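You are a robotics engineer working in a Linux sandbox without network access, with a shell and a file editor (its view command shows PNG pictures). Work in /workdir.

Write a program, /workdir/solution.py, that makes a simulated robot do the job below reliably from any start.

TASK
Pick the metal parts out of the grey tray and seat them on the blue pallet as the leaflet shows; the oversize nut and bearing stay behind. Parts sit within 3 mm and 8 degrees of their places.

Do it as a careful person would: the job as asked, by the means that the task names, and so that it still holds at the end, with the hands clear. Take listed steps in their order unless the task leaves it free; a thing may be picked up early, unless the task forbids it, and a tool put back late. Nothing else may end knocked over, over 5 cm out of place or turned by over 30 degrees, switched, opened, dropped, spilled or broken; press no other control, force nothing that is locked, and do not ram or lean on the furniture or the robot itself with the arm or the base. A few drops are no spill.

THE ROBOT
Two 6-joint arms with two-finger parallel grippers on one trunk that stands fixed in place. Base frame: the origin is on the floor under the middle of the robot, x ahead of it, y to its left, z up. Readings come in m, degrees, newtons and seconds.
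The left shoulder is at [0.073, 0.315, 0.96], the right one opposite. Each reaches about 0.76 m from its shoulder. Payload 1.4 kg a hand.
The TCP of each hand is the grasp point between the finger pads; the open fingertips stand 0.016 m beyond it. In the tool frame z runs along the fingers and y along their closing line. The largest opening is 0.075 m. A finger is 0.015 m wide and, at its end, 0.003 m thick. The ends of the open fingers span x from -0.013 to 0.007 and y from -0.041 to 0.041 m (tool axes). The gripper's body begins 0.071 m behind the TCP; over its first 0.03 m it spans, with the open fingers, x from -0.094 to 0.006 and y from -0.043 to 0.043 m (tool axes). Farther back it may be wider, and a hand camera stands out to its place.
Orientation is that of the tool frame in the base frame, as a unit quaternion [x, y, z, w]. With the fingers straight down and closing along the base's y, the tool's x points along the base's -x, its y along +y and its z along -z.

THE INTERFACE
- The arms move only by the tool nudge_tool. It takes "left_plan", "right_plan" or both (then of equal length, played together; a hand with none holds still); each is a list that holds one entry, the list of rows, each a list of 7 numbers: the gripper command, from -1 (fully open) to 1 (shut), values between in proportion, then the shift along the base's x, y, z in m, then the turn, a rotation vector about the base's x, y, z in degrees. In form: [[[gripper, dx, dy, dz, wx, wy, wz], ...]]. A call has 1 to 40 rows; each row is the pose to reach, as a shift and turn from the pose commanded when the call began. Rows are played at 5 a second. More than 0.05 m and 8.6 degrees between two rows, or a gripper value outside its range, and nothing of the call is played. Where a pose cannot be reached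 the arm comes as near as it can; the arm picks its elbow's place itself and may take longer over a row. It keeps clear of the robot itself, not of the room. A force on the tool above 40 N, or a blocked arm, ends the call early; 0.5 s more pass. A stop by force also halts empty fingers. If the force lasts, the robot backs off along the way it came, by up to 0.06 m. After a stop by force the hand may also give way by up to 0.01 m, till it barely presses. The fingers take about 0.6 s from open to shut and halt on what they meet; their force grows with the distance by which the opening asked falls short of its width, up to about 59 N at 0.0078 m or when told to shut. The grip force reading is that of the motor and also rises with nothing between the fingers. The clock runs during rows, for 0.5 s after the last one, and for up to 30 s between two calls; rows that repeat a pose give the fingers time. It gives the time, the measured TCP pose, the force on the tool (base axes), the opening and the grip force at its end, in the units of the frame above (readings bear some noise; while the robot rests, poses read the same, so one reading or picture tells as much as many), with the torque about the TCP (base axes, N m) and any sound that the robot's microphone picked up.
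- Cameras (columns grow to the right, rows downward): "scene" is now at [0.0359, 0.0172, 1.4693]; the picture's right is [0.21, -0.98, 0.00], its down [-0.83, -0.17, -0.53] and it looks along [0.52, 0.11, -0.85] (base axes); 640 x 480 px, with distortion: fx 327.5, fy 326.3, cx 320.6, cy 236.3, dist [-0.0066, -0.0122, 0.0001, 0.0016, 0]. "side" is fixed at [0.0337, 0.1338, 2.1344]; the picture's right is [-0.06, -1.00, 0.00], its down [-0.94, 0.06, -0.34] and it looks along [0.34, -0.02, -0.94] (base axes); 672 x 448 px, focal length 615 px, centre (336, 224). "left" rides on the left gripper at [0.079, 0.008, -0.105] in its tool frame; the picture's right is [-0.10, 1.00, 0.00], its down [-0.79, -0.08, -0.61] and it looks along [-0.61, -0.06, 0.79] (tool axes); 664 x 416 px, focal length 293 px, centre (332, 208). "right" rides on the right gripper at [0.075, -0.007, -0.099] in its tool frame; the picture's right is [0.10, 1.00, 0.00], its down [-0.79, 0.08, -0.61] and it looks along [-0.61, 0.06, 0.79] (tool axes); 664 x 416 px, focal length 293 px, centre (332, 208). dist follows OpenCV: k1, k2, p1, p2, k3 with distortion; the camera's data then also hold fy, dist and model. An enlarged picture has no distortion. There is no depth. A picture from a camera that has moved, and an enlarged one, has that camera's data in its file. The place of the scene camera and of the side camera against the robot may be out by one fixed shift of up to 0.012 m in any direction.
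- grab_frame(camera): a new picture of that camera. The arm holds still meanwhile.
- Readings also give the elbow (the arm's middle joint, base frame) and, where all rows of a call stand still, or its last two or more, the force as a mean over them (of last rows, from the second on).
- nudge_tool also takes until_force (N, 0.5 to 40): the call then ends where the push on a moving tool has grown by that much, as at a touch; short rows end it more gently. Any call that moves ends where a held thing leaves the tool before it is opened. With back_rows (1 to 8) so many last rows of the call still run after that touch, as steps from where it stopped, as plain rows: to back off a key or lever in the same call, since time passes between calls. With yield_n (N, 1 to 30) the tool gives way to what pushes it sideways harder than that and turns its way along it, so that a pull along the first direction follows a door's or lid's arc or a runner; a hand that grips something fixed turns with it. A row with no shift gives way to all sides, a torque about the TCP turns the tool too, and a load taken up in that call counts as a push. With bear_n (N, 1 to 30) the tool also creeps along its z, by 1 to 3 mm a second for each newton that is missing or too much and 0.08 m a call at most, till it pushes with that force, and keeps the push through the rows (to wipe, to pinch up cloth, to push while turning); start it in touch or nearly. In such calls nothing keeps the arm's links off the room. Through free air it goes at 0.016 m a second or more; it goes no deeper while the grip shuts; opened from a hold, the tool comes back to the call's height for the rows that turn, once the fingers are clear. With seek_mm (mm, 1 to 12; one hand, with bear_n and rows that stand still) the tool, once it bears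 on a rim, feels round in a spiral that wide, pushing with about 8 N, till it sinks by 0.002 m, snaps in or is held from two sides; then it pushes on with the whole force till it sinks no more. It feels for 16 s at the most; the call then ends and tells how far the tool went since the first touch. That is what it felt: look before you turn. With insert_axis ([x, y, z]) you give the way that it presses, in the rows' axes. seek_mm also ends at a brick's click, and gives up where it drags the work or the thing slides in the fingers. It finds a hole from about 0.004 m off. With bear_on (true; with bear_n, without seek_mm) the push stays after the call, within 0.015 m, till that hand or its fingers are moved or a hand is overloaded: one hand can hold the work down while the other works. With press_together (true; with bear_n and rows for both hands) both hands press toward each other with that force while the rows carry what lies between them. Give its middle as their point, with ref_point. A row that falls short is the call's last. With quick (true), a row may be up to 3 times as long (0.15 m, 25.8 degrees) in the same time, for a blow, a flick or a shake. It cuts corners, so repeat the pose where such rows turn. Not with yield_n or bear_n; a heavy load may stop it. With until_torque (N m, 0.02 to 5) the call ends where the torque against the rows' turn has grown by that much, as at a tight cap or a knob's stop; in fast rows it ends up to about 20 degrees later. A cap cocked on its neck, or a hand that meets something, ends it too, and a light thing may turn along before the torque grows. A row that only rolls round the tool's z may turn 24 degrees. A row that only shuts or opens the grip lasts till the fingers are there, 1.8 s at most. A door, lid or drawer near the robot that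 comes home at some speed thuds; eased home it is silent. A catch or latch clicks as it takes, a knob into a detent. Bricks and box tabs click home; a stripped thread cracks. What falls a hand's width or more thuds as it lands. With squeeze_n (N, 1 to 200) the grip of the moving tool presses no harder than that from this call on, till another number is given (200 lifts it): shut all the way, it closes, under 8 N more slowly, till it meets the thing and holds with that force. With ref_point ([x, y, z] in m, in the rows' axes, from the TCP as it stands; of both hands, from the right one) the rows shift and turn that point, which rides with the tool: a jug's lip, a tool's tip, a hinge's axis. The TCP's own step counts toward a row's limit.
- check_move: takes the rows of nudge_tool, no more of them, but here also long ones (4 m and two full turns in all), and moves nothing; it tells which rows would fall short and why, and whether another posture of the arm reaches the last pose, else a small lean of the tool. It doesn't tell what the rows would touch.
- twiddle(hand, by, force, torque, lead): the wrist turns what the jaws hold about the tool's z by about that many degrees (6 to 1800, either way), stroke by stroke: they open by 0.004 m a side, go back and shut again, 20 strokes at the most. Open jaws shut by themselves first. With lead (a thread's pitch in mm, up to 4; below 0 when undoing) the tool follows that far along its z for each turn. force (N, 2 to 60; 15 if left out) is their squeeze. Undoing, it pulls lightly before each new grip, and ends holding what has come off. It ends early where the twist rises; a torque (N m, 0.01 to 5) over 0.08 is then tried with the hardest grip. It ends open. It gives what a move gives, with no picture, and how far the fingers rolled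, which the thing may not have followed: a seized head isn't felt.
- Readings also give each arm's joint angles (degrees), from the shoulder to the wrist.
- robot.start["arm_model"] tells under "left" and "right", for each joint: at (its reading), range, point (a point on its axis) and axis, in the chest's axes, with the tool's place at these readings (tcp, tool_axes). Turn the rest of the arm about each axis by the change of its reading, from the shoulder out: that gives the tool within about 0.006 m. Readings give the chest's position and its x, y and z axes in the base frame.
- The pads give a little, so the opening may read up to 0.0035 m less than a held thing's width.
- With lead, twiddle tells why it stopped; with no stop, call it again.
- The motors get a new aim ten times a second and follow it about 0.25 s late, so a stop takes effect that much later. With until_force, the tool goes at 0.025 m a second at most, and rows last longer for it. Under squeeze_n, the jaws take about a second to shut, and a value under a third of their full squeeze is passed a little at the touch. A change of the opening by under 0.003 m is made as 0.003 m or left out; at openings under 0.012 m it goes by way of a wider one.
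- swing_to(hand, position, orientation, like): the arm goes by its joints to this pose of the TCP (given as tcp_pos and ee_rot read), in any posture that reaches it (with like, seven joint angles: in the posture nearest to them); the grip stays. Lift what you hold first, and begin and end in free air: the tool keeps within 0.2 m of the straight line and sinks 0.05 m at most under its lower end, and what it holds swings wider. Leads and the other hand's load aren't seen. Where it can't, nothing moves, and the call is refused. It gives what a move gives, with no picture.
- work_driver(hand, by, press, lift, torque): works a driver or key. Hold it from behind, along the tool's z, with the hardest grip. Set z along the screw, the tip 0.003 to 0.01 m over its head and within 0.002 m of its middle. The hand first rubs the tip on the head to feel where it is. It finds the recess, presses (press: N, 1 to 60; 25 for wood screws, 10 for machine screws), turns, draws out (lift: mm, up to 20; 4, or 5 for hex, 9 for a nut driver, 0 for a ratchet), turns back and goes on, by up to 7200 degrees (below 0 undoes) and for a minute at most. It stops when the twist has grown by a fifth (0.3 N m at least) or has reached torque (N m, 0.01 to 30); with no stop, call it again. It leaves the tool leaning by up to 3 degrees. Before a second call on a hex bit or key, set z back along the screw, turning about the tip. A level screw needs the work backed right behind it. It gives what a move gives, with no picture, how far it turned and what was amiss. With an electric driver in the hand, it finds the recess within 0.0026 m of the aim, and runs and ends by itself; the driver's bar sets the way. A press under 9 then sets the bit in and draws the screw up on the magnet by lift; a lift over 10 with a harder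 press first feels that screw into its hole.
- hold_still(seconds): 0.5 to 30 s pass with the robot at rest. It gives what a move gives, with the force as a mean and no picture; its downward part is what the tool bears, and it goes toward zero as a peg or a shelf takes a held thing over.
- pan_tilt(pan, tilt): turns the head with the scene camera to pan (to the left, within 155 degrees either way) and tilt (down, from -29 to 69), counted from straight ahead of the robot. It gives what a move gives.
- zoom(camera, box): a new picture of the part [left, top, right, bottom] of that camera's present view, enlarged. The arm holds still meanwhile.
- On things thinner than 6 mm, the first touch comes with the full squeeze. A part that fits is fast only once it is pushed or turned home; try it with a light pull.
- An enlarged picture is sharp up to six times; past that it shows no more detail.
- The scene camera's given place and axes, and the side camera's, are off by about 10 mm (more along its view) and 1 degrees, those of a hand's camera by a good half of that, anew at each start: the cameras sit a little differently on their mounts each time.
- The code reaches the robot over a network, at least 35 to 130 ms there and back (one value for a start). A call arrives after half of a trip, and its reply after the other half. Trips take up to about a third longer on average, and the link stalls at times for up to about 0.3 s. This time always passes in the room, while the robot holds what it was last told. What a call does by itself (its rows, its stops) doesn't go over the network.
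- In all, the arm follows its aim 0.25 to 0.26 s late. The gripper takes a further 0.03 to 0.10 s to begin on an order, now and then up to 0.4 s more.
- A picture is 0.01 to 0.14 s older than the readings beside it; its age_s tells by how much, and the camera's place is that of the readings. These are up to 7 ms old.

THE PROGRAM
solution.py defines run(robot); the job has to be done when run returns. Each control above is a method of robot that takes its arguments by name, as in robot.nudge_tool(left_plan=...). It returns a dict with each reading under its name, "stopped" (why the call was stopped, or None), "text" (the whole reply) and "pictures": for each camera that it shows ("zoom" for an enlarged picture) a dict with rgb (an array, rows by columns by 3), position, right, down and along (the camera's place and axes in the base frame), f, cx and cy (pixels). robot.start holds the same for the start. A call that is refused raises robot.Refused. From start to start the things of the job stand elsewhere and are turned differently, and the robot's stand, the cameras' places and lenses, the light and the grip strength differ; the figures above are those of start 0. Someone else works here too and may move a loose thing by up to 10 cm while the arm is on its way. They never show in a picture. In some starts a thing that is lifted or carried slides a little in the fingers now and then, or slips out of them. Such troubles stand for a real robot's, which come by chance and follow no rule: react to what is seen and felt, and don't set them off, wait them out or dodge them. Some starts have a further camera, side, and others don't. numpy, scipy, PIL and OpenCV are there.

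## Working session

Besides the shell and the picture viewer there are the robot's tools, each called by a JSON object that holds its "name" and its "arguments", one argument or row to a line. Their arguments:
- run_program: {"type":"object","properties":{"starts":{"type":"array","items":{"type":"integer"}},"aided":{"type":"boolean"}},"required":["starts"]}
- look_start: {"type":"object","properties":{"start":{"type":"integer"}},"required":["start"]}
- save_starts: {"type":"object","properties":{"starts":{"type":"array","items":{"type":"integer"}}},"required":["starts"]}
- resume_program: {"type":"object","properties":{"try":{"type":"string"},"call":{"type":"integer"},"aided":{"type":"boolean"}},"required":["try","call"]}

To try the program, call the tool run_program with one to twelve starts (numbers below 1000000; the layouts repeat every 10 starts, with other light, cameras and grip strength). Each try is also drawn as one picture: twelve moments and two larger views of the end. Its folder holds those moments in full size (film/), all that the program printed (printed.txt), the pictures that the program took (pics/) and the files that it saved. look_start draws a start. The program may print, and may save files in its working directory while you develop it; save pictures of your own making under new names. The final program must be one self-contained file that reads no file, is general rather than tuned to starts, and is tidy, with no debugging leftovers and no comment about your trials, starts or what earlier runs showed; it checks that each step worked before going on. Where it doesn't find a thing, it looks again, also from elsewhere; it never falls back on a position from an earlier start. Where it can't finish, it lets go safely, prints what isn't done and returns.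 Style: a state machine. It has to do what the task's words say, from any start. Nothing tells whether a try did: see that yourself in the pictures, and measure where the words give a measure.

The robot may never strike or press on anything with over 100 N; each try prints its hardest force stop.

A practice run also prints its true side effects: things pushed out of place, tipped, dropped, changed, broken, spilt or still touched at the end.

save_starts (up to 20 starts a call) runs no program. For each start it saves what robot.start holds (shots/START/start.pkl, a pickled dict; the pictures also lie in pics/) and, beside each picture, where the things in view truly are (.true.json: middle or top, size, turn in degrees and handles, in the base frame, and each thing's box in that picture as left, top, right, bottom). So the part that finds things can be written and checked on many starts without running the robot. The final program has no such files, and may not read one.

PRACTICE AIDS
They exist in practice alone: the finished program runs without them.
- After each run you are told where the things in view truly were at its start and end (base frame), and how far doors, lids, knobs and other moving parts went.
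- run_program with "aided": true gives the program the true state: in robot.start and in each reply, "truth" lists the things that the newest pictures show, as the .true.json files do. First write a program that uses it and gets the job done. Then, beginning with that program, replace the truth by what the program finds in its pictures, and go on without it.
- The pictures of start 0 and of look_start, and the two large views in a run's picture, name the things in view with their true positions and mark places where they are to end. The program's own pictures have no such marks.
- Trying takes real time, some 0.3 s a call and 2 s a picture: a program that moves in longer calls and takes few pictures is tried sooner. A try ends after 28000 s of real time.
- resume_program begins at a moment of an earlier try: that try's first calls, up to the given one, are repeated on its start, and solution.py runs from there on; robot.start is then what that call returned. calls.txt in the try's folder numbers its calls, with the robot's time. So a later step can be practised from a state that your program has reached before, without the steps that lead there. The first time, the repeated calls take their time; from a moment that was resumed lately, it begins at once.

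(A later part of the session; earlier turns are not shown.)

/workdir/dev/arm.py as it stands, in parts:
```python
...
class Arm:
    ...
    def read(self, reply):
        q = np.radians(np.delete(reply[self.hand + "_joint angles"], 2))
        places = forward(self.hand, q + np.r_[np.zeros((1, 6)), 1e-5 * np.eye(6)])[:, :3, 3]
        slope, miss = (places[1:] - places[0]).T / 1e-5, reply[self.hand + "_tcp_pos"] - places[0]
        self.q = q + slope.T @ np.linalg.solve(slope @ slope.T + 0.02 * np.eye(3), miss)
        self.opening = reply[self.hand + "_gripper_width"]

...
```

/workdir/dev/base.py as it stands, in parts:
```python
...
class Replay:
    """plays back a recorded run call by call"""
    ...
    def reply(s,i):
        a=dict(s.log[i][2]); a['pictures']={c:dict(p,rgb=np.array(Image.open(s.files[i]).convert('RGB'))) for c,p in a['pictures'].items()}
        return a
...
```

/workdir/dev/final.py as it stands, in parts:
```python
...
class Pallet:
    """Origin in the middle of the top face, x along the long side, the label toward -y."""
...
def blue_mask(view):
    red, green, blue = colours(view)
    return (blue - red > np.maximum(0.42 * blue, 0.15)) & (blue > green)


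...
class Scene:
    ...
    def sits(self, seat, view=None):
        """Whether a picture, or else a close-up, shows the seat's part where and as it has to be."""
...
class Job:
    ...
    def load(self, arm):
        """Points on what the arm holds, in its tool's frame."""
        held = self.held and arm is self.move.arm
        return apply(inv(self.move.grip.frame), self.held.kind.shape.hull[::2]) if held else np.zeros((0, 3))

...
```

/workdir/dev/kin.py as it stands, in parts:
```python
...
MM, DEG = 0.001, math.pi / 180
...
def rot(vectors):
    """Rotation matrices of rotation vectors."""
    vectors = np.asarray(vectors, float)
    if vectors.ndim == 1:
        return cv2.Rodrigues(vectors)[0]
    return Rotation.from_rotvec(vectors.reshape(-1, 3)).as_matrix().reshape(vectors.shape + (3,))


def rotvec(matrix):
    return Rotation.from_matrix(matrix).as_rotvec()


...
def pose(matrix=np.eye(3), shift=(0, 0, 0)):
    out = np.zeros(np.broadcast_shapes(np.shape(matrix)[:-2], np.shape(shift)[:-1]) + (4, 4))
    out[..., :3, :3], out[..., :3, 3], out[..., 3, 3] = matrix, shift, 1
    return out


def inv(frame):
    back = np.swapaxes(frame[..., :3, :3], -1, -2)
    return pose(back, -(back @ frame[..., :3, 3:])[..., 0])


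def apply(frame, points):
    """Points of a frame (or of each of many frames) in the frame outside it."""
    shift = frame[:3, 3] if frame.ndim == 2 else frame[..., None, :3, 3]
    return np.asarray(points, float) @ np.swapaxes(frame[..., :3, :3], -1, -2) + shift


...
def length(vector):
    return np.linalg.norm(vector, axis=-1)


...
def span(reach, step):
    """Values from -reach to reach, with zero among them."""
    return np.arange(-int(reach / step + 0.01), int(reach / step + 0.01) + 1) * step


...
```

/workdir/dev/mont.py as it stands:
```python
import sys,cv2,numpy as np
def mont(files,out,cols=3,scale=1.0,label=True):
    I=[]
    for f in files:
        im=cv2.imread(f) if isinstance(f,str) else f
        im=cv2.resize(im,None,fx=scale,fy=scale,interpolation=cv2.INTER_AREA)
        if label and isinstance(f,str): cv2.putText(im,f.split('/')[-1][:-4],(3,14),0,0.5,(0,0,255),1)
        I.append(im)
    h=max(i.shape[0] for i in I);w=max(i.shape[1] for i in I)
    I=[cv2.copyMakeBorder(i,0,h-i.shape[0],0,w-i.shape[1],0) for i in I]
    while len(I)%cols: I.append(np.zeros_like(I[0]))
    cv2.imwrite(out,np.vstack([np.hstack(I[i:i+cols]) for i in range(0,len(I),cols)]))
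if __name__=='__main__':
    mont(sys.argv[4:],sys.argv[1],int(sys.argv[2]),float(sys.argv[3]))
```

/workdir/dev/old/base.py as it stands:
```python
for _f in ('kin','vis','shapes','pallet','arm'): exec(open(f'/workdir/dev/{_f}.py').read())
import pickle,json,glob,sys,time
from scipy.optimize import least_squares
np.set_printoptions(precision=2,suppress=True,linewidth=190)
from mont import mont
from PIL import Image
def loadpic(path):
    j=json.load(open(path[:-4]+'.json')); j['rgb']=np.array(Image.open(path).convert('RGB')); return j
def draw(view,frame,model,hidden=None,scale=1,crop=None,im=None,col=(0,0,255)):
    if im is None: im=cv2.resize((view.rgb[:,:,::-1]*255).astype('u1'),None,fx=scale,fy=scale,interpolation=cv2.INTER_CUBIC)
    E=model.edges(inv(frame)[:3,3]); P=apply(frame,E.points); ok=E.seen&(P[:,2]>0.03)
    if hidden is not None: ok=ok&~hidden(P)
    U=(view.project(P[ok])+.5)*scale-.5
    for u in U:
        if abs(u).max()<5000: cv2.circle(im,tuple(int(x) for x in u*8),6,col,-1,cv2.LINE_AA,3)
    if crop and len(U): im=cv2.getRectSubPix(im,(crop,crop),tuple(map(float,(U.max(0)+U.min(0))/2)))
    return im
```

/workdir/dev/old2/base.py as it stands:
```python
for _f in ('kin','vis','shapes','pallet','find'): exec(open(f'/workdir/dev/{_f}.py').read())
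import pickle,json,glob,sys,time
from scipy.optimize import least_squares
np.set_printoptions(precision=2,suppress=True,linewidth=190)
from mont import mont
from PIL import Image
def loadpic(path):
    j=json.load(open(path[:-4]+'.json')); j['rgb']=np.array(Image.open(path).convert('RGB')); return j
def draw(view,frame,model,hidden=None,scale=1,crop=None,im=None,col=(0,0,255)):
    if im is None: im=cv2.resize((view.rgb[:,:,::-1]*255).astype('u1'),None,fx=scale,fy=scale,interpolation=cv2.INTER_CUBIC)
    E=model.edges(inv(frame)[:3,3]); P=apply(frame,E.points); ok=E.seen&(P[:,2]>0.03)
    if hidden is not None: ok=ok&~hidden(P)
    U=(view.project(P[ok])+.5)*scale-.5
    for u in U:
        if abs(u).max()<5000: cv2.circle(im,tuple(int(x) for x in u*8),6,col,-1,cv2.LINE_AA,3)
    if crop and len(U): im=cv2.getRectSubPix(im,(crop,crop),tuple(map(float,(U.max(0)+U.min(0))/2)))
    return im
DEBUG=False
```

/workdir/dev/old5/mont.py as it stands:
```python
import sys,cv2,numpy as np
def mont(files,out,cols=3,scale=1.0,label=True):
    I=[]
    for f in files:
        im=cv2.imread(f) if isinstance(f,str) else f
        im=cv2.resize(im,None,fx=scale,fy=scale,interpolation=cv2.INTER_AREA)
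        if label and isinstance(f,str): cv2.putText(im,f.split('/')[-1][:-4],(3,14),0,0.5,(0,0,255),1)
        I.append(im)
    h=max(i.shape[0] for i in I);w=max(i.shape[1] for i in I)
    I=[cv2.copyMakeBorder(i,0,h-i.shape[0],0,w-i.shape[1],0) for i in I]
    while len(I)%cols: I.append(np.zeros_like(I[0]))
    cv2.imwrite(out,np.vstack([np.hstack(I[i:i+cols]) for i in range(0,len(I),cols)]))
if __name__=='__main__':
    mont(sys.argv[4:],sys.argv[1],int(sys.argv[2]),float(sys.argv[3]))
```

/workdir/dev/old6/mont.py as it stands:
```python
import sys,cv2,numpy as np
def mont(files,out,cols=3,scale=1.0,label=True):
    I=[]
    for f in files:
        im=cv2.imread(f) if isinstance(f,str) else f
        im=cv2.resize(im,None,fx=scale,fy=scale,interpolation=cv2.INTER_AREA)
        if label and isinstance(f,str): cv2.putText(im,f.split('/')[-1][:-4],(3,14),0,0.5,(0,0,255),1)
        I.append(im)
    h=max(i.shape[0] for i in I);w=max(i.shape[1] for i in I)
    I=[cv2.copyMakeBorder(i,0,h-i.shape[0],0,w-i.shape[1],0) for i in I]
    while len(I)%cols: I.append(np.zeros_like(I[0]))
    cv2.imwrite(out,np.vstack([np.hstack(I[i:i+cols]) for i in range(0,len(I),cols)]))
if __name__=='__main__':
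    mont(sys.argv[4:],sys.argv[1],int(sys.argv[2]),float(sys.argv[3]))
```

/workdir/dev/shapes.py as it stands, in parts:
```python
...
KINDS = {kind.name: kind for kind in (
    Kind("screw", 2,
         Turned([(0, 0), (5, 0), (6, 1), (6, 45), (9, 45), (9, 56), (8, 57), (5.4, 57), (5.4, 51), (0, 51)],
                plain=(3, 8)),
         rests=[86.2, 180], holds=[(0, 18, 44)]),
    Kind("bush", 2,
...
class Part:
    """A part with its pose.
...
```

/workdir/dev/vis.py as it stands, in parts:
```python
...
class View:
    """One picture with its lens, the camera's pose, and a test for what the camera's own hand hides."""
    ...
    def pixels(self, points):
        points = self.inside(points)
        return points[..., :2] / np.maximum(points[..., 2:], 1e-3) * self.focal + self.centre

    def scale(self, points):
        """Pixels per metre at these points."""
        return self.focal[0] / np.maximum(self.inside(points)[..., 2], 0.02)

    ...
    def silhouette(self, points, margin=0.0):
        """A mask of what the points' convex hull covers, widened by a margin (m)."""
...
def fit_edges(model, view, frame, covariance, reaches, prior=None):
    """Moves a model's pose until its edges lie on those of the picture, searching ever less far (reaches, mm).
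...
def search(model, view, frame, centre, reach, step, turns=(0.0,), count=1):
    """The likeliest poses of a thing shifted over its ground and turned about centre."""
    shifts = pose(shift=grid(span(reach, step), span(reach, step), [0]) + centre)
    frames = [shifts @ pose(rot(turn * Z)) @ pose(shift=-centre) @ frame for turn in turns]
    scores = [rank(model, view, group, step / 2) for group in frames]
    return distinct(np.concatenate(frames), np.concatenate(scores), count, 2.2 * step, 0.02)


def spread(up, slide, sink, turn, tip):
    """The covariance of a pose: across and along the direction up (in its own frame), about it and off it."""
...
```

```bash
cd /workdir/dev; export OMP_NUM_THREADS=1; cat > t70.py <<'EOF'
import pickle,glob,numpy as np,collections
D=collections.defaultdict(list)
for f in sorted(glob.glob('/workdir/runs/02[678]_*/rec.pkl')+glob.glob('/workdir/runs/030_*/rec.pkl')):
    R=pickle.load(open(f,'rb'))
    for n,what,name,share,more in R['notes']:
        if what=='sits' and share>0.4 and more[0]<2.2 and more[1]<0.4: D[name].append((share,more[0],more[1],f.split('/')[-2],n))
for k,v in D.items():
    a=np.array([x[:3] for x in v])
    print(k,len(v),'share pct',np.percentile(a[:,0],[0,.5,2,10,50]).round(2),'off',np.percentile(a[:,1],[50,90,99,100]).round(2),'blue',np.percentile(a[:,2],[50,90,99,100]).round(2))
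    runs=collections.defaultdict(list)
    for x in v: runs[x[3]].append(x[0])
    print('   lowest:',[(r,round(min(s),2)) for r,s in sorted(runs.items(),key=lambda t:min(t[1]))[:6]])
EOF
python t70.py; cat arm.py
```

```text
screw 1725 share pct [0.58 0.6  0.62 0.65 0.74] off [0.4  0.7  0.93 1.11] blue [0.08 0.12 0.17 0.24]
   lowest: [('026_start61', np.float64(0.58)), ('026_start60', np.float64(0.59)), ('026_start65', np.float64(0.61)), ('028_start88', np.float64(0.61)), ('026_start56', np.float64(0.61)), ('026_start58', np.float64(0.63))]
bush 1403 share pct [0.52 0.71 0.74 0.76 0.81] off [0.33 0.66 0.94 1.12] blue [0.01 0.03 0.05 0.06]
   lowest: [('030_start111', np.float64(0.52)), ('028_start81', np.float64(0.7)), ('027_start71', np.float64(0.7)), ('028_start88', np.float64(0.74)), ('027_start79', np.float64(0.74)), ('028_start87', np.float64(0.74))]
collar 1134 share pct [0.59 0.6  0.62 0.64 0.68] off [0.44 0.7  0.89 1.09] blue [0.01 0.02 0.03 0.04]
   lowest: [('028_start87', np.float64(0.59)), ('026_start63', np.float64(0.6)), ('028_start74', np.float64(0.61)), ('026_start62', np.float64(0.61)), ('030_start106', np.float64(0.62)), ('027_start76', np.float64(0.62))]
pulley 458 share pct [0.8  0.81 0.83 0.84 0.88] off [0.54 0.88 1.37 1.43] blue [0.02 0.04 0.05 0.05]
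   lowest: [('030_start102', np.float64(0.8)), ('027_start73', np.float64(0.81)), ('030_start103', np.float64(0.82)), ('030_start108', np.float64(0.83)), ('028_start83', np.float64(0.83)), ('028_start74', np.float64(0.83))]
bearing 385 share pct [0.82 0.82 0.84 0.85 0.91] off [0.37 0.73 0.97 1.07] blue [0.22 0.24 0.26 0.26]
   lowest: [('027_start76', np.float64(0.82)), ('030_start111', np.float64(0.83)), ('028_start80', np.float64(0.83)), ('028_start87', np.float64(0.84)), ('026_start61', np.float64(0.84)), ('030_start106', np.float64(0.85))]
nut 512 share pct [0.41 0.43 0.77 0.82 0.87] off [0.55 0.73 0.91 1.22] blue [0.14 0.2  0.26 0.27]
   lowest: [('030_start105', np.float64(0.41)), ('028_start80', np.float64(0.75)), ('027_start70', np.float64(0.77)), ('026_start60', np.float64(0.78)), ('026_start63', np.float64(0.78)), ('030_start109', np.float64(0.79))]
key 230 share pct [0.7  0.7  0.7  0.93 0.98] off [0.87 1.42 1.73 1.86] blue [0.06 0.08 0.1  0.11]
   lowest: [('026_start67', np.float64(0.7)), ('030_start107', np.float64(0.7)), ('026_start57', np.float64(0.7)), ('027_start77', np.float64(0.71)), ('028_start87', np.float64(0.76)), ('028_start82', np.float64(0.92))]

# ---------------------------------------------------------------- the arms

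TIP = np.array([0.005, 0.0, 0.016])  # the fingertips' corner that the hand's camera sees, in the tool's frame
FULL_OPENING = 0.075
PARK = np.array([-52, 2, 92, 80, 90, 0]) * DEG
FRICTION = np.array([0.28, 0.74, 0.48, 0.42, 0.36, 0.3]) * DEG  # how far each joint trails its command
PLAY = np.array([0.05, 0.1, 0.1, 0.1, 0.1, 0.1]) * DEG  # the least change that counts as a motion
ERROR_SPREAD = np.repeat([0.04, 0.02, 0.025, 0.02, 0.012], [6, 4, 3, 2, 3])  # see Arm.adopt


def finger_back(z):
    """The tool's x of a finger's slanted edge at the tool's z."""
    return np.interp(z, [-0.054, -0.04, -0.019, 0.016], [-0.094, -0.054, -0.03, -0.005])


def finger_thickness(z):
    return np.interp(z, [-0.049, -0.011, 0.016], [0.022, 0.007, 0.003])


def loads(q):
    """Stand-ins for gravity's torque on the joints."""
    _, lean, elbow, bend, roll, _ = np.moveaxis(q, -1, 0)
    upper, fore, pitch = np.sin(lean), np.sin(lean + elbow - FORE_SKEW), lean + elbow + bend - math.pi
    hand, none = -np.sin(pitch) * np.sin(roll), 0 * lean
    return np.stack([none, upper + 0.8 * fore + 0.25 * hand - 1.3, fore + 0.3 * hand - 0.95, hand,
                     np.cos(roll) * np.cos(pitch), none], -1)


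def eased(count):
    part = np.arange(1, count + 1) / count
    return part * part * (3 - 2 * part) if count > 3 else part


def enlarged(link, camera, lens, points, most):
    """A picture of that camera, enlarged round these points as far as they allow; lens is a whole view of it."""
    if points is not None:
        pixels = np.clip(lens.pixels(points), 0, lens.size)
        half = lens.size / 2 * max(1 / most, (np.ptp(pixels, axis=0) / lens.size).max())
        if half[0] < 0.45 * lens.size[0]:
            middle = np.clip((pixels.min(0) + pixels.max(0)) / 2, half, lens.size - half)
            box = np.r_[middle - half, middle + half].round(1).tolist()
            return View(link.call("zoom", camera=camera, box=box)["pictures"]["zoom"])
    return View(link.call("grab_frame", camera=camera)["pictures"][camera])


class Arm:
    """One arm: its readings, what is known of their errors, its camera and its motion."""

    def __init__(self, link, hand):
        self.link, self.hand = link, hand
        self.read(link.robot.start)
        self.command, self.way, self.grip = self.q, np.zeros(6), -1.0
        self.unsure = self.stopped = False
        self.lens = View(link.robot.start["pictures"][hand])
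        self.mount = inv(forward(hand, self.q)) @ self.lens.frame
        self.sightings, self.offset = [], np.zeros(3)
        self.adopt(np.zeros(len(ERROR_SPREAD)))

    def read(self, reply):
        q = np.radians(np.delete(reply[self.hand + "_joint angles"], 2))
        places = forward(self.hand, q + np.r_[np.zeros((1, 6)), 1e-5 * np.eye(6)])[:, :3, 3]
        slope, miss = (places[1:] - places[0]).T / 1e-5, reply[self.hand + "_tcp_pos"] - places[0]
        self.q = q + slope.T @ np.linalg.solve(slope @ slope.T + 0.02 * np.eye(3), miss)
        self.opening = reply[self.hand + "_gripper_width"]

    def adopt(self, errors):
        """Takes on these errors: the joints' offsets and sag, the base's shift and tilt, and the hand's twist."""
        self.errors, foot = errors, shoulder(self.hand)
        self.base = pose(rot([*errors[13:15], 0]), foot + errors[10:13]) @ pose(shift=-foot)
        self.twist = pose(rot(errors[15:]), TIP) @ pose(shift=-TIP)

    def drift(self, q):
        return self.errors[:6] + np.r_[0, self.errors[6:10], 0] * loads(q)

    def tool(self, q=None):
        """Where the tool truly is at these readings."""
        q = self.q if q is None else q
        return self.base @ forward(self.hand, q + self.drift(q)) @ self.twist

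    def solve(self, tools, margin=0.03):
        """The readings at which the tool truly has these poses; not a number where it cannot."""
        bent = inverse(self.hand, inv(self.base) @ tools @ inv(self.twist))
        q = bent - self.drift(bent - self.drift(bent))
        fine = within_range(q, margin) & within_range(inverse(self.hand, pose(shift=-self.offset) @ tools), margin)
        return np.where((fine & ~cramped(self.hand, q, 0.4 * margin))[..., None], q, np.nan)

    def learn(self, known, view, fit):
        """Refits the arm's errors to all its sightings of known things; gives how far off this one still seems."""
        noise = 4 * fit.covariance + hinged(inv(fit.frame) @ self.tool(), [0.7 * MM] * 3 + [0.003] * 3)
        self.sightings.append((self.q, self.mount @ inv(view.frame) @ fit.frame, known,
                               np.linalg.inv(np.linalg.cholesky(noise))))
        qs, seen, knowns, weights = (np.array(column) for column in zip(*self.sightings))

        def misses(errors):
            self.adopt(errors)
            steps = step_between(self.tool(qs) @ seen, knowns)
            return np.r_[(weights @ steps[..., None]).ravel(), errors / ERROR_SPREAD]

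        self.adopt(least_squares(misses, self.errors, x_scale=0.01, loss="soft_l1", f_scale=3).x)
        self.offset = (self.tool(qs) - forward(self.hand, qs))[:, :3, 3].mean(0)
        return self.tool() @ seen[-1] @ inv(known)

    def look(self, points=None, most=6.0):
        """A picture of the hand's camera: all of it, or enlarged round these points."""
        tool, opening = self.tool(), self.opening
        self.lens.frame = tool @ self.mount
        view = enlarged(self.link, self.hand, self.lens, points, most)
        view.frame, view.hides = self.lens.frame, lambda places: self.hides(apply(inv(tool), places), opening)
        return view

    def hides(self, points, opening):
        """Which points, given in the tool's frame, the fingers or the gripper's body hide from the camera."""
        eye, half, margin = self.mount[:3, 3], opening / 2, 1.2 * MM
        run = points - eye

        def crossing(axis, level):
            part = (level - eye[axis]) / np.where(np.abs(run[..., axis]) < 1e-9, 1e-9, run[..., axis])
            return (part > 0) & (part < 1), np.moveaxis(eye + part[..., None] * run, -1, 0)

        met, (x, y, z) = crossing(0, 0.007)
        finger = (z < TIP[2] + margin) & (np.abs(y) > half - margin) & (np.abs(y) < half + finger_thickness(z) + margin)
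        hidden = met & (finger | (z < -0.055))
        for side in (-1, 1):
            met, (x, y, z) = crossing(1, side * (half - 0.4 * MM))
            hidden |= met & (z < TIP[2] + margin) & (x < 0.007 + margin) & (x > finger_back(z) - margin)
        return hidden

    def send(self, commands):
        """Plays joint commands as rows of tool poses; tells whether all were played."""
        steps, last = [], self.command
        for q in commands:
            gap = step_between(forward(self.hand, last), forward(self.hand, q))
            count = int(max(length(gap[:3]) / 0.044, length(gap[3:]) / 0.135)) + 1
            steps += list(np.linspace(last, q, count + 1)[1:])
            last = q
        while steps:
            origin, tools = forward(self.hand, self.command), forward(self.hand, np.array(steps[:40]))
            turns = np.degrees(rotvec(tools[:, :3, :3] @ origin[:3, :3].T))
            count = np.argmax(np.r_[length(turns) > 150, True])
            rows = np.c_[[self.grip] * len(tools), tools[:, :3, 3] - origin[:3, 3], turns][:count]
            reply = self.link.call("nudge_tool", **{self.hand + "_plan": [rows.tolist()]})
            self.stopped = bool(reply["stopped"])
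            if self.stopped or "out of reach" in reply["text"]:
                self.command, self.way, self.unsure = self.q, np.zeros(6), True
                return False
            self.command, steps = steps[count - 1], steps[count:]
        return True

    def follow(self, path):
        """Moves through joint readings, leading each joint by its friction; tells whether it was not stopped."""
        commands, last = [], self.q
        for q in path:
            moving = np.abs(q - last) > PLAY
            self.way, last = np.where(moving, np.sign(q - last), self.way), np.where(moving, q, last)
            commands.append(q + self.way * FRICTION)
        return self.send(commands)

    def settle(self, q):
        """Commands joint angles outright: rows are relative, so after one fell short the command is not known."""
        tool = forward(self.hand, q)
        try:
            reply = self.link.call("swing_to", hand=self.hand, position=tool[:3, 3].tolist(),
                                   orientation=Rotation.from_matrix(tool[:3, :3]).as_quat().tolist(),
                                   like=np.insert(np.degrees(q), 2, 0).tolist())
        except self.link.robot.Refused:
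            return
        self.unsure = bool(reply["stopped"])
        self.command, self.way = self.q if self.unsure else q, np.zeros(6)

    def swing(self, *stops):
        """Moves by the joints through free air to each of these readings; tells whether it came near them all."""
        for stop in stops:
            gap = step_between(forward(self.hand, self.q), forward(self.hand, stop))
            rows = max(length(gap[:3]), length(gap[3:]) / 3.2, np.abs(stop - self.q).max() / 3.7) / 0.029
            self.follow(self.q + np.outer(eased(int(rows) + 2), stop - self.q))
            if self.stopped:
                return False
            if self.unsure or np.abs(stop - self.q).max() > 2.5 * DEG:
                if DEBUG: log('SETTLE', self.unsure, (stop - self.q) / DEG)
                self.settle(stop)
            if np.abs(stop - self.q).max() > 3.5 * DEG:
                return False
        return True

    def glide(self, *tools, pace=0.012):
        """Moves the tool in straight lines through these poses; tells whether it could."""
        path, last = [], self.tool()
        for tool in tools:
            gap = step_between(last, tool)
            parts = eased(int(max(length(gap[:3]), length(gap[3:]) / 5) / pace) + 2)
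            path.append(self.solve(moved(last, np.outer(parts, gap)), 0.0))
            last = tool
        path = np.concatenate(path)
        return not np.isnan(path[-1, 0]) and self.follow(path[~np.isnan(path[:, 0])])

    def alight(self, tool, rise, across, along):
        """Comes down on a pose from rise above it, anew while it misses by more than across or, in height, along.

        Gives the pose that it aimed at in the end, or None if something is in the way.
        """
        aim = tool
        for attempt in range(5):
            if not self.glide(raised(aim, 0.01 if attempt else rise), aim):
                return None
            if (self.tool() - aim)[2, 3] > 6 * MM:
                self.glide(aim)
            miss = (self.tool() - tool)[:3, 3]
            if DEBUG: log('miss', miss * 1e3)
            if length(miss) > 9 * MM:
                return None
            if length(miss[:2]) < across and abs(miss[2]) < along:
                break
            aim = pose(shift=-0.45 * miss) @ aim
        return aim

    def aim_opening(self, opening):
        """Sets the opening that the next rows ask for."""
        self.grip = float(np.clip(1 - 2 * opening / FULL_OPENING, -1, 1))

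    def aimed_opening(self):
        return (1 - self.grip) / 2 * FULL_OPENING

    def set_opening(self, opening):
        self.aim_opening(opening)
        return self.send([self.command] * 2)

    def find_fingertips(self):
        """Places the camera on the tool by the open fingertips: the tops of what darkens when the fingers open."""
        self.set_opening(0.01)
        shut = self.look(apply(self.tool(), TIP + corners([0.012, 0.05, 0.012])))
        self.set_opening(FULL_OPENING)
        opened = self.look(apply(self.tool(), TIP + corners([0.012, 0.05, 0.012])))
        before, after = (view.smooth(1.0).sum(-1) for view in (shut, opened))
        before = before * np.median(after[:40] / (before[:40] + 1e-4))
        dark = cv2.morphologyEx((after < 0.55 * before).astype(np.uint8), cv2.MORPH_OPEN, np.ones((3, 3), np.uint8))
        count, labels, stats, _ = cv2.connectedComponentsWithStats(dark)
        if count < 3:
            return False
        pixels = []
        for label in 1 + np.argsort(-stats[1:, cv2.CC_STAT_AREA])[:2]:
            rows, columns = np.nonzero(labels == label)
            pixels.append([columns[rows <= rows.min() + opened.focal[0] / 130].mean(), rows.min() - 0.5])
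        rays = unit(opened.rays(sorted(pixels))) @ self.mount[:3, :3].T
        tips = TIP + np.outer([-1, 1], Y) * (self.opening / 2 + 1.5 * MM)
        across = np.eye(3) - rays[:, :, None] * rays[:, None, :]
        place = np.linalg.solve(across.sum(0), (across @ tips[:, :, None]).sum(0))[:, 0]
        if length(across[0] @ (tips[0] - place)) > 1.5 * MM or length(place - self.mount[:3, 3]) > 0.035:
            return False
        self.mount = pose(self.mount[:3, :3], place)
        return True


class Head:
    """The scene camera; trim is the turn that levels it."""

    def __init__(self, link):
        self.link, self.trim = link, np.eye(4)
        self.whole, self.closeups = None, []

    def turn(self, pan, tilt):
        self.link.call("pan_tilt", pan=pan, tilt=tilt)
        self.whole = None

    def level(self, frame):
        """Turns the picture of the room about the camera until that frame stands upright; gives the frame."""
        before = self.whole.frame
        self.whole.frame = turned(before, onto(frame[:3, 2], Z))
        self.trim = self.trim @ inv(before) @ self.whole.frame
        return self.whole.frame @ inv(before) @ frame

    def look(self, points=None, most=6.0):
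        view = enlarged(self.link, "scene", self.whole, points, most)
        view.frame = view.frame @ self.trim
        if points is None:
            self.whole, self.closeups = view, []
        return view

    def closeup(self, centre, radius=0.045):
        """The sharpest picture round a point, taken anew unless one since the last whole picture shows it."""
        points = centre + corners([radius, radius, 0.01])
        for view in self.closeups:
            if view.holds(view.pixels(points)).all():
                return view
        self.closeups.append(self.look(points))
        return self.closeups[-1]


class Link:
    """The robot's calls, with the arms' readings kept up to date."""

    def __init__(self, robot):
        self.robot = robot
        self.arms = [Arm(self, hand) for hand in SIDE]
        self.head = Head(self)

    def call(self, name, **arguments):
        reply = getattr(self.robot, name)(**arguments)
        if "left_tcp_pos" in reply:
            for arm in self.arms:
                arm.read(reply)
        return reply
```

```bash
cd /workdir/dev; export OMP_NUM_THREADS=1; cat > t71.py <<'EOF'
# collects pictures of seated parts: (run, picture index, camera frame, [(kind, frame, share)])
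exec(open('base.py').read())
out=[]
for f in sorted(glob.glob('/workdir/runs/02[678]_*/rec.pkl')+glob.glob('/workdir/runs/030_*/rec.pkl')):
    R=pickle.load(open(f,'rb')); r=Replay(f[:-8]); V=[v for v in R['views'] if v['what']=='sits']
    if not V: continue
    n=V[-1]['n']; V=[v for v in V if v['n']==n]
    g=max(i for i in range(n) if r.log[i][0]=='grab_frame' and r.log[i][1]['camera']=='scene')
    view=View(r.reply(g+1)['pictures']['zoom']); view.frame=V[0]['cam']
    P=Pallet(); items=[]
    for v in V:
        seat=next(s for s in P.seats if s.kind.name==v['name']); part=Part(seat.kind,v['prior'],sunk=-seat.frame[2,3])
        fit=fit_edges(part,view,part.frame,spread(Z,2*MM,1*MM,0.06,0.03),[2.5,1.5,1])
        if abs(fit.share-v['share'])<.02 and fit.share>.4: items.append((v['name'],v['prior'],part.sunk,fit.share))
    out.append((f[:-8],r.reply(g+1)['pictures']['zoom'],V[0]['cam'],items))
    print(f.split('/')[-2],len(items),end='; ')
pickle.dump(out,open('/tmp/sits.pkl','wb'))
EOF
python t71.py
```

```text
026_start56 10; 026_start57 10; 026_start58 10; 026_start59 10; 026_start60 10; 026_start61 10; 026_start62 10; 026_start63 10; 026_start64 10; 026_start65 10; 026_start66 10; 026_start67 10; 027_start68 12; 027_start69 0; 027_start70 12; 027_start71 12; 027_start72 12; 027_start73 12; 027_start74 11; 027_start75 12; 027_start76 12; 027_start77 12; 027_start78 12; 027_start79 12; 028_start69 12; 028_start74 12; 028_start80 12; 028_start81 12; 028_start82 12; 028_start83 12; 028_start84 12; 028_start86 12; 028_start87 12; 028_start88 12; 028_start89 12; 030_start102 12; 030_start103 0; 030_start104 12; 030_start105 12; 030_start106 12; 030_start107 12; 030_start108 11; 030_start109 12; 030_start110 12; 030_start111 12; 
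```

```bash
cd /workdir/dev; export OMP_NUM_THREADS=1; cat > t72.py <<'EOF'
exec(open('base.py').read())
D=pickle.load(open('/tmp/sits.pkl','rb')); rng=np.random.default_rng(0)
def judge(part,view):
    shape=part.kind.shape
    fit=fit_edges(part,view,part.frame,spread(Z,2*MM,1*MM,0.06,0.03),[2.5,1.5,1])
    crown=shape.hull[shape.hull[:,2]>shape.height-1.5*MM]
    def off(fit): return length(view.pixels(apply(fit.frame,crown))-view.pixels(apply(part.frame,crown))).max()/view.scale(part.middle)
    top=view.silhouette(apply(part.frame,crown))
    t=time.time()
    alts=[fit_edges(part,view,s,spread(Z,5*MM,4*MM,0.3,0.2),[2.5,1.5,1]) for s in search(part,view,part.frame,part.middle,8*MM,2*MM,span(30*DEG,10*DEG) if part.kind.sides==6 else [0.0],2)]
    alt=max(alts,key=lambda f:f.share)
    return fit.share,off(fit)*1e3,blue_mask(view)[top].mean(),alt.share,off(alt)*1e3,time.time()-t
res=[]
for folder,pic,cam,items in D[::2]+[d for d in D if '105' in d[0]]:
    view=View(pic); view.frame=cam
    for name,frame,sunk,share in items:
        kind=KINDS[name]; res.append((name,'good',folder,0,0,judge(Part(kind,frame,sunk=sunk),view)))
        if '105' in folder: continue
        for k in range(3):
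            a=rng.uniform(0,2*np.pi); d=np.array([np.cos(a),np.sin(a),0]); R=kind.shape.radius
            if name=='key': R=abs(d[0])*.018+.01
            if name in('nut','bearing','key'):
                if k<2:
                    s=rng.uniform(1.5,6)*MM; tilt=np.arctan(sunk/(2*R-s))*rng.uniform(1,1.3)
                    B=pose(shift=s*d-R*d)@pose(rot(np.cross(d,Z)*tilt))@pose(shift=R*d)@pose(rot(rng.normal(0,6 if name=='nut' else 2)*DEG*Z))
                else: B=pose(rot(rng.uniform(-30,30)*DEG*Z*(1 if name=='nut' else .3)),d*rng.uniform(0,5)*MM+sunk*Z)
            else: B=pose(rot(np.cross(d,Z)*rng.uniform(0,6)*DEG),rng.uniform(3.2,12)*MM*Z)
            miss=length(apply(B,kind.middle)-kind.middle)*1e3; ang=length(rotvec(B[:3,:3]))/DEG
            if miss<3 and ang<8: continue
            res.append((name,'bad',folder,miss,ang,judge(Part(kind,frame@inv(B),sunk=sunk),view)))
pickle.dump(res,open('/tmp/sits_res.pkl','wb'))
EOF
time python t72.py; cat > t73.py <<'EOF'
import pickle,numpy as np
np.set_printoptions(precision=2,suppress=True,linewidth=190)
res=pickle.load(open('/tmp/sits_res.pkl','rb'))
TH=dict(screw=.48,bush=.55,collar=.5,pulley=.65,bearing=.65,nut=.62,key=.55)
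for k in TH:
    for c in('good','bad'):
        a=np.array([r[5] for r in res if r[0]==k and r[1]==c and '105' not in r[2]])
        old=(a[:,0]>.4)&(a[:,1]<2.2)&(a[:,2]<.4); A=old&(a[:,0]>TH[k]); B=old&~((a[:,3]>1.15*a[:,0])&(a[:,4]>2.6))
        print(k,c,len(a),'old',old.sum(),'A',A.sum(),'B',B.sum(),'AB',(A&B).sum(),'share of accepted',np.percentile(a[old,0],[0,50,100]) if old.any() else '','ratio',np.percentile(a[old,3]/a[old,0],[0,50,100]) if old.any() else '','altoff',np.percentile(a[old,4],[0,50,100]) if old.any() else '','t %.2f'%a[:,5].mean())
print([(r[0],np.array(r[5])) for r in res if '105' in r[2] and r[0]=='nut'])
EOF
python t73.py
```

```text
screw good 30 old 30 A 30 B 30 AB 30 share of accepted [0.69 0.76 0.85] ratio [0.75 1.   1.07] altoff [0.23 1.13 2.56] t 0.05
screw bad 90 old 33 A 15 B 7 AB 6 share of accepted [0.41 0.47 0.79] ratio [0.68 1.55 1.92] altoff [1.28 3.82 5.93] t 0.04
bush good 42 old 42 A 42 B 42 AB 42 share of accepted [0.75 0.81 0.87] ratio [0.96 1.   1.03] altoff [0.22 0.68 1.45] t 0.05
bush bad 126 old 82 A 22 B 8 AB 7 share of accepted [0.4  0.51 0.87] ratio [0.97 1.64 2.15] altoff [1.79 4.47 7.94] t 0.05
collar good 42 old 42 A 42 B 42 AB 42 share of accepted [0.6  0.68 0.74] ratio [0.95 1.   1.09] altoff [0.18 0.72 2.29] t 0.04
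collar bad 126 old 14 A 13 B 13 AB 12 share of accepted [0.48 0.67 0.71] ratio [0.98 1.04 1.42] altoff [1.97 2.35 3.69] t 0.04
pulley good 21 old 21 A 21 B 21 AB 21 share of accepted [0.84 0.88 0.91] ratio [0.95 0.98 1.04] altoff [1.68 2.15 2.73] t 0.05
pulley bad 63 old 12 A 3 B 3 AB 3 share of accepted [0.4  0.44 0.91] ratio [0.93 2.01 2.29] altoff [2.22 5.05 8.66] t 0.05
bearing good 21 old 21 A 21 B 21 AB 21 share of accepted [0.82 0.9  0.94] ratio [0.99 1.   1.02] altoff [0.11 0.69 1.91] t 0.05
bearing bad 60 old 34 A 17 B 10 AB 9 share of accepted [0.4  0.67 0.91] ratio [0.97 1.34 2.31] altoff [0.99 3.82 6.02] t 0.05
nut good 41 old 41 A 41 B 41 AB 41 share of accepted [0.77 0.88 0.95] ratio [0.98 1.01 1.06] altoff [0.14 0.62 3.49] t 0.08
nut bad 123 old 99 A 30 B 19 AB 15 share of accepted [0.41 0.56 0.88] ratio [0.97 1.51 2.15] altoff [ 1.18  4.73 12.93] t 0.08
key good 42 old 42 A 42 B 42 AB 42 share of accepted [0.7  0.98 0.99] ratio [0.85 1.   1.4 ] altoff [0.6  1.15 2.22] t 0.03
key bad 109 old 42 A 27 B 10 AB 9 share of accepted [0.4  0.64 0.99] ratio [0.84 1.47 2.46] altoff [0.91 3.93 7.06] t 0.03
[('nut', array([0.42, 0.75, 0.27, 0.94, 5.07, 0.09])), ('nut', array([0.84, 0.56, 0.22, 0.87, 0.57, 0.09])), ('nut', array([0.42, 0.75, 0.27, 0.94, 5.07, 0.08])), ('nut', array([0.84, 0.56, 0.22, 0.87, 0.57, 0.08]))]
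real	1m5.257s
user	1m4.073s
sys	0m0.735s
```

```bash
cd /workdir/dev; python mont.py /tmp/m.png 3 1 ../runs/030_start105/n0467*.jpg ../runs/030_start105/n0468*.jpg ../runs/030_start105/n0485*.jpg; cat plan.py
```

```text
# ---------------------------------------------------------------- room for the hands

SAG = 18 * MM  # how far a moving tool may hang below its way


def hand_points(arm, opening):
    """Points on the fingers, the gripper's body and the camera, in the tool's frame."""
    points = []
    for z in np.array([16, 10, 3, -5, -13, -21, -30, -40, -54]) * MM:
        xs = np.linspace(finger_back(z), 0.007, int((0.007 - finger_back(z)) / 0.011) + 2)
        points.append(grid(xs, np.outer([-1, 1], opening / 2 + np.array([0, finger_thickness(z)])).ravel(), [z]))
    body = grid(np.linspace(-0.094, 0.006, 8), np.linspace(-0.052, 0.052, 8), [-0.065])
    wall = body[(np.abs(body[:, 0] + 0.044) > 0.049) | (np.abs(body[:, 1]) > 0.051)]
    lens = arm.mount[:3, 3]
    points += [body, *(wall - back * Z for back in (0.03, 0.065, 0.11)),
               apply(arm.mount, grid(*[[-0.014, 0, 0.014]] * 2, [0.002, -0.026])),
               np.linspace(lens, [0, lens[1], -0.12], 6)[1:]]
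    return np.vstack(points)


class Relief:
    """The heights of all that stands on the table, widened by several margins."""

    CELL, CORNER, SHAPE = 2 * MM, np.array([0.0, -0.8]), (450, 800)
    MARGINS = np.array([2, 4, 6, 10, 14, 24, 44]) * MM

    def __init__(self, scene, without=()):
        table, pallet, tray, whole = scene.table.height, scene.pallet, scene.tray, scene.head.whole
        self.places = np.dstack(np.indices(self.SHAPE)) * self.CELL + self.CORNER
        pixels = whole.pixels(np.dstack([self.places, np.full(self.SHAPE, table)])).astype(np.float32)
        self.bare, tall, top = (cv2.remap(mask.astype(np.uint8), pixels, None, cv2.INTER_NEAREST)
                                for mask in (scene.bare, scene.tall, whole.silhouette(scene.outline)))
        self.inland = cv2.distanceTransform(top, cv2.DIST_L2, 3) * self.CELL
        self.heights = (table + 0.3 * tall).astype(np.float32)
        self.paint(tray.outline(Tray.OUTER), tray.frame[2, 3])
        self.paint(tray.outline(Tray.FOAM), scene.foam.height, 1)
        self.paint(apply(pallet.frame, pallet.box), scene.deck.height)
        for seat in pallet.seats:
            if seat.pin and seat not in without:
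                radius, height = seat.pin
                self.paint(apply(pallet.frame, seat.middle + circle(radius, 12)[0]), scene.deck.height + height)
        for middle, radius in scene.lumps:
            self.paint(middle + circle(radius, 12)[0], middle[2] + 0.02)
        for part in scene.parts + pallet.seated():
            if part not in without:
                for piece in sorted(apply(part.frame, np.array(part.kind.shape.pieces)), key=lambda p: p[:, 2].max()):
                    self.paint(piece, piece[:, 2].max())
        self.widened = np.dstack([cv2.dilate(self.heights, disc(margin / self.CELL)) for margin in self.MARGINS])

    def paint(self, points, height, bare=0):
        outline = cv2.convexHull(np.round((points[:, :2] - self.CORNER)[:, ::-1] / self.CELL * 8).astype(np.int32))
        cv2.fillConvexPoly(self.heights, outline, float(height), cv2.LINE_8, 3)
        cv2.fillConvexPoly(self.bare, outline, bare, cv2.LINE_8, 3)

    def cells(self, places):
        cells = np.clip((places[..., :2] - self.CORNER) / self.CELL + 0.5, 0, np.array(self.SHAPE) - 1).astype(int)
        return cells[..., 0], cells[..., 1]

    def clearance(self, tools, points, landing=False):
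        """The margin that points of the tool keep in each pose; when landing, the fingertips need it only sideways."""
        places = apply(tools.astype(np.float32), points)
        above = np.clip((0.01 - points[:, 2:]) / 0.03, 0 if landing else 1, 1) * self.MARGINS
        clear = (self.widened[self.cells(places)] + above.astype(np.float32) < places[..., 2:]).all(-2)
        return np.r_[0, self.MARGINS][clear.sum(-1)]


def perch(arm, q, height):
    """Readings that raise the tool from these to a height: nearly straight up if the arm can, else by its shoulder."""
    tool = arm.tool(q)
    inward = unit((shoulder(arm.hand) - tool[:3, 3]) * [1, 1, 0])
    tools = pose(shift=np.outer([0, 0.01, 0.02, 0.035, 0.05], inward)) @ raised(tool, max(0, height - tool[2, 3]))
    leaning_back = q - np.outer(np.arange(60) * DEG, [0, 1, 0, 0, 0, 0])
    lifted = leaning_back[np.argmax(arm.tool(leaning_back)[:, 2, 3] >= height)]
    return next((straight for straight in arm.solve(tools) if not np.isnan(straight[0])), lifted)


def route(arm, relief, goal, points, wanted):
    """The stops of the lowest way to these readings that keeps the tool's points clear, and how much room it lacks."""
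    lowest, routes = arm.tool(np.array([arm.q, goal]))[:, 2, 3].min(), []
    for rise in (0, 0.02, 0.04, 0.06, 0.085, 0.11, 0.14, 0.18, 0.24):
        stops = [arm.q, *(perch(arm, end, lowest + rise) for end in (arm.q, goal)), goal]
        way = np.concatenate([np.linspace(a, b, int(np.abs(b - a).max() / 0.03) + 2) for a, b in zip(stops, stops[1:])])
        tools = arm.tool(way)
        places = apply(tools, points[[0, -1]])
        away = np.minimum(length((places - places[0])[..., :2]).max(1), length((places - places[-1])[..., :2]).max(1))
        need = np.minimum(wanted, 0.5 * away)
        room = relief.clearance(raised(tools, -np.minimum(SAG, 0.3 * away)), points)
        lack = np.maximum(1 - (room + 1e-4) / (need + 1e-4), 0.6 * cramped(arm.hand, way, -0.015) * (away > 0.02)).max()
        stops = [b for a, b in zip(stops, stops[1:]) if np.abs(b - a).max() > 0.3 * DEG]
        routes.append((rise + 100 * lack ** 2, stops, lack))
    return min(routes, key=lambda entry: entry[0])[1:]


def viewpoints(arm, relief, place, count):
    """Readings from which the hand's camera sees a place: first from high above it, then as unlike as can be."""
    dice = np.random.default_rng(0)
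    heading = math.atan2(*(place - shoulder(arm.hand))[1::-1])
    bounds = np.array([(-1.9, 1.9), (-0.3, 0.3), (-0.5, 0.5), (0.2, 0.4), (-0.35, 0.35), (-0.5, -0.1)])
    yaw, pitch, roll, far, across, below = dice.uniform(*bounds.T, (1500, 6)).T
    turn = about(Z, heading) @ about(-Y, pitch + 0.2) @ about(X, roll) @ about(Z, yaw) @ DOWN @ arm.mount[:3, :3]
    sight = (turn @ unit(np.c_[across, below, 1 + 0 * far])[..., None])[..., 0]
    tools = pose(turn, place - far[:, None] * sight) @ inv(arm.mount)
    qs = arm.solve(tools, 0.08)
    fine = ~np.isnan(qs[:, 0]) & (sight[:, 2] < -0.6) & (tools[:, 2, 3] < place[2] + 0.25)
    fine &= (qs[:, 0] > -0.7) & (tools[:, 1, 3] * SIDE[arm.hand] < 0.2)
    fine[fine] = relief.clearance(raised(tools[fine], -0.03), hand_points(arm, FULL_OPENING)) > 0.04
    qs, steepness = qs[fine], -sight[fine, 2] + tools[fine, 2, 3]
    chosen = [np.argmin(np.abs(qs[:, 5]) + np.abs(qs[:, 4] - math.pi / 2) - 8 * steepness)] if len(qs) else []
    while 0 < len(chosen) < count:
        chosen.append(length((qs[:, None] - qs[chosen]) * [1.5, 1.5, 1.5, 1, 1, 0.5]).min(1).argmax())
    return list(qs[chosen])


# ---------------------------------------------------------------- choosing grips and places

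PAD = np.array([-0.0005, 0.0, 0.011])  # where the pads bear, in the tool's frame
GAP, LIFT = 6 * MM, 0.026  # the room on each side of a part for the open fingers, and the straight rise from a grip
RELAY, DEAD_END = 3.0, 40.0  # the cost of laying a part down on its way, and of a way that leads nowhere


class Grip:
    """The tool's pose in a part's frame, the width between the pads, and a cost for being less sure than the best.

    A rough grip only serves to lay the part down in a better way.
    """

    def __init__(self, frame, width, cost=0.0, rough=False, gap=GAP):
        self.frame, self.width, self.cost, self.rough = frame, width, cost, rough
        self.opening = min(width + 2 * gap, FULL_OPENING)

    def holds(self, opening):
        return (0.45 * self.width if self.rough else self.width - 4 * MM) < opening < self.width + 2.5 * MM


def grips(kind, gap=GAP):
    """The ways to take a part: the pads on its axis, the tool pitched about their closing line."""
    pitches = [0, 12, 22, 32] + ([40, 45, 50, 55, 65, 78, 90, 102, 115, 128] if kind.name == "screw" else [])
    ends = np.array([[0.007, 0, TIP[2]], [finger_back(TIP[2]), 0, TIP[2]]]) - PAD
    for rank_, (turn, width, tip_height) in enumerate(kind.holds):
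        for pitch in sorted({side * value for value in pitches for side in (-1, 1)}):
            axes = tool_turn(0, pitch * DEG)
            tips, side = ends @ axes.T, np.sign(pitch)
            back = max(0, (side * tips[:, 0]).max() + 2 * MM - width * MM / 2) if abs(pitch) > 35 else 0
            pad = np.array([-side * back, 0, tip_height * MM - tips[:, 2].min()])
            yield Grip(pose(rot(turn * DEG * Z)) @ pose(axes, pad - axes @ PAD), width * MM,
                       3.0 * rank_ + 2.0 * (-48 < pitch < -35) + 6.0 * (gap < GAP), gap=gap)


def rough_grips(part):
    """The ways to take a part just as it lies: over its middle, closing along one of its axes."""
    hull = apply(part.frame, part.kind.shape.hull)
    pad = np.r_[part.middle[:2], max(part.middle[2], hull[:, 2].min() + 9 * MM)]
    for rank_, line in enumerate(part.frame[:3, :3].T):
        if abs(line[2]) < 0.2:
            for turn, pitch, gap in itertools.product((-90, 90), (0, -17, 17, -33, 33, -46, 46), (GAP, GAP / 2)):
                axes = tool_turn(math.atan2(line[1], line[0]) + turn * DEG, pitch * DEG)
                yield Grip(inv(part.frame) @ pose(axes, pad - axes @ PAD), np.ptp(hull @ axes[:, 1]),
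                           bool(rank_) + 8.0 * (gap < GAP), True, gap)


class Move:
    """An arm's pose for taking a part or for putting it down, with the part's pose and the cost of all that follows."""

    def __init__(self, cost=math.inf, arm=None, grip=None, frame=None, seat=None):
        self.cost, self.arm, self.grip, self.frame, self.seat = cost, arm, grip, frame, seat

    @property
    def tool(self):
        return self.frame @ self.grip.frame

    def is_like(self, other):
        return self.arm is other.arm and length(step_between(self.tool, other.tool)[3:]) < 20 * DEG


class Planner:
    """Finds the easiest way to bring one part to its seat: at once, or by way of bare places.

    With dice it varies its choices. With away_from, another part, it only lays the part aside, well away from that one.
    """

    def __init__(self, arms, scene, part, seat, dice=None, away_from=None):
        self.arms, self.scene, self.part, self.seat = arms, scene, part, seat
        self.dice, self.away_from = dice, away_from
        self.relief = Relief(scene, (part, seat))
        self.grips = list(grips(part.kind))

    def efforts(self, arm, grip, frames):
        """For each pose of the part, the least effort of holding it there, and the look-alike pose that it takes."""
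        turns = self.part.kind.turns
        rises = (frames[:, 2, :3] @ (turns @ grip.frame)[:, :3, :3]).transpose(1, 0, 2)
        index = np.nonzero((rises[..., 2] < -0.5) & (np.abs(rises[..., 1]) < 0.13))
        tools = frames[index[0]] @ (turns @ grip.frame)[index[1]]
        q = np.stack([arm.solve(tools, 0.04), arm.solve(raised(tools, LIFT), 0.015)])
        fine = ~np.isnan(q).any((0, 2))
        index, q, tools = tuple(column[fine] for column in index), q[1, fine], tools[fine]
        room = self.relief.clearance(tools, hand_points(arm, grip.opening), landing=True)
        strain = ((q[:, 4] - math.pi / 2) / 1.2) ** 2 + (q[:, 5] / 2.4) ** 4 + 3 * np.maximum(0.8 - q[:, 2], 0)
        costs = np.full(rises.shape[:2], math.inf)
        costs[index] = (np.where(room > 0, np.interp(room / MM, [2, 4, 6, 10, 14], [10, 3, 1.2, 0.3, 0]), math.inf)
                        + strain + 6 * (1 + tools[:, 2, 2]))
        if self.dice:
            costs += self.dice.uniform(0, 1.5) + self.dice.uniform(0, 1.0, costs.shape)
        return costs.min(1), frames @ turns[costs.argmin(1)]

    def seating(self, arm, grip):
        costs, frames = self.efforts(arm, grip, raised(self.scene.pallet.frame @ self.seat.frame, [2 * MM]))
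        return Move(costs[0], arm, grip, raised(frames[0], -2 * MM), self.seat)

    def bare_poses(self, tip):
        """Poses of the part at this tip on bare places within reach, and costs for being near the table's edge."""
        kind, relief = self.part.kind, self.relief
        free = cv2.erode(relief.bare, disc(0.02 / relief.CELL)).astype(bool)
        free &= relief.widened[..., 4] < relief.heights + MM
        places = np.dstack([relief.places, relief.heights])[::12, ::12][free[::12, ::12]]
        reaches = np.array([length(places[:, :2] - shoulder(arm.hand)[:2]) for arm in self.arms])
        places = places[(reaches.min(0) < 0.55) & (reaches.max(0) < 0.8)]
        if self.away_from:
            places = places[length(places - self.away_from.middle) > 0.1]
        yaws = np.arange(0, 360, 20) if tip else np.arange(0, 360 / (kind.sides or 24), 15)
        frames = kind.resting(tip, yaws * DEG, places[:, None]).reshape(-1, 4, 4)
        frames = frames[free[relief.cells(apply(frames, kind.shape.hull[::3]))].all(1)]
        return frames, np.interp(relief.inland[relief.cells(frames[:, :3, 3])], [0.03, 0.09], [3, 0])

    def spots(self):
        """Poses of the part on bare places, and the cost of bringing it from each to its seat."""
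        frames, risks = self.bare_poses(self.part.kind.rests[0])
        holds = list(itertools.product(self.arms, self.grips))
        efforts = np.array([self.efforts(arm, grip, frames)[0] + grip.cost for arm, grip in holds])
        held = np.array([self.seating(arm, grip).cost for arm, grip in holds])
        for _ in range(3):
            lying = (efforts + held[:, None]).min(0) + RELAY + risks
            held = np.minimum(held, (efforts + lying).min(1, initial=math.inf))
        return frames, np.minimum(lying, DEAD_END)

    def righting(self, arm, grip):
        """Where to let go of a roughly held part: so that it settles as it usually rests, or else turned round."""
        for tip in np.array([0, 15, 30, 40, 50, 90, 105, 120, 135, 180]) * DEG:
            frames, risks = self.bare_poses(self.part.kind.rests[0] + tip)
            costs, frames = self.efforts(arm, grip, frames)
            costs = costs + 2 * risks + 2 * RELAY * (frames[:, 2, 3] < self.scene.foam.height - 0.01) + 5 * tip
            costs += (tip > 60 * DEG) * (2 + 2 * frames[:, :3, 2] @ self.part.frame[:3, 2])
            if costs.min(initial=math.inf) < math.inf:
                return Move(costs.min(), arm, grip, frames[costs.argmin()])
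        return Move()

    def placing(self, arm, grip, to_seat=True):
        """Where the part goes next when this arm holds it so."""
        if grip.rough:
            return self.righting(arm, grip)
        direct = self.seating(arm, grip) if to_seat and not self.away_from else Move()
        if direct.cost < RELAY + 1 or not len(self.spots[0]):
            return direct
        frames, onward = self.spots
        costs, frames = self.efforts(arm, grip, frames)
        best = (costs + onward).argmin()
        return min(direct, Move(costs[best] + onward[best], arm, grip, frames[best]), key=lambda move: move.cost)

    def taking(self, rough=False, misses=()):
        """Which arm takes the part, and how; if rough, by the makeshift grips. It shuns ways like those that missed."""
        moves, ways = [], [*rough_grips(self.part), *grips(self.part.kind, GAP / 2)] if rough else self.grips
        for arm, grip in itertools.product(self.arms, ways):
            costs, frames = self.efforts(arm, grip, self.part.frame[None])
            move = Move(costs[0] + grip.cost, arm, grip, frames[0])
            move.cost += 1.5 * sum(move.is_like(miss) for miss in misses)
            moves.append(move)
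        best = Move()
        for move in sorted(moves, key=lambda move: move.cost):
            if move.cost < best.cost:
                move.cost += self.placing(move.arm, move.grip).cost
                best = min(best, move, key=lambda move: move.cost)
        return best
```

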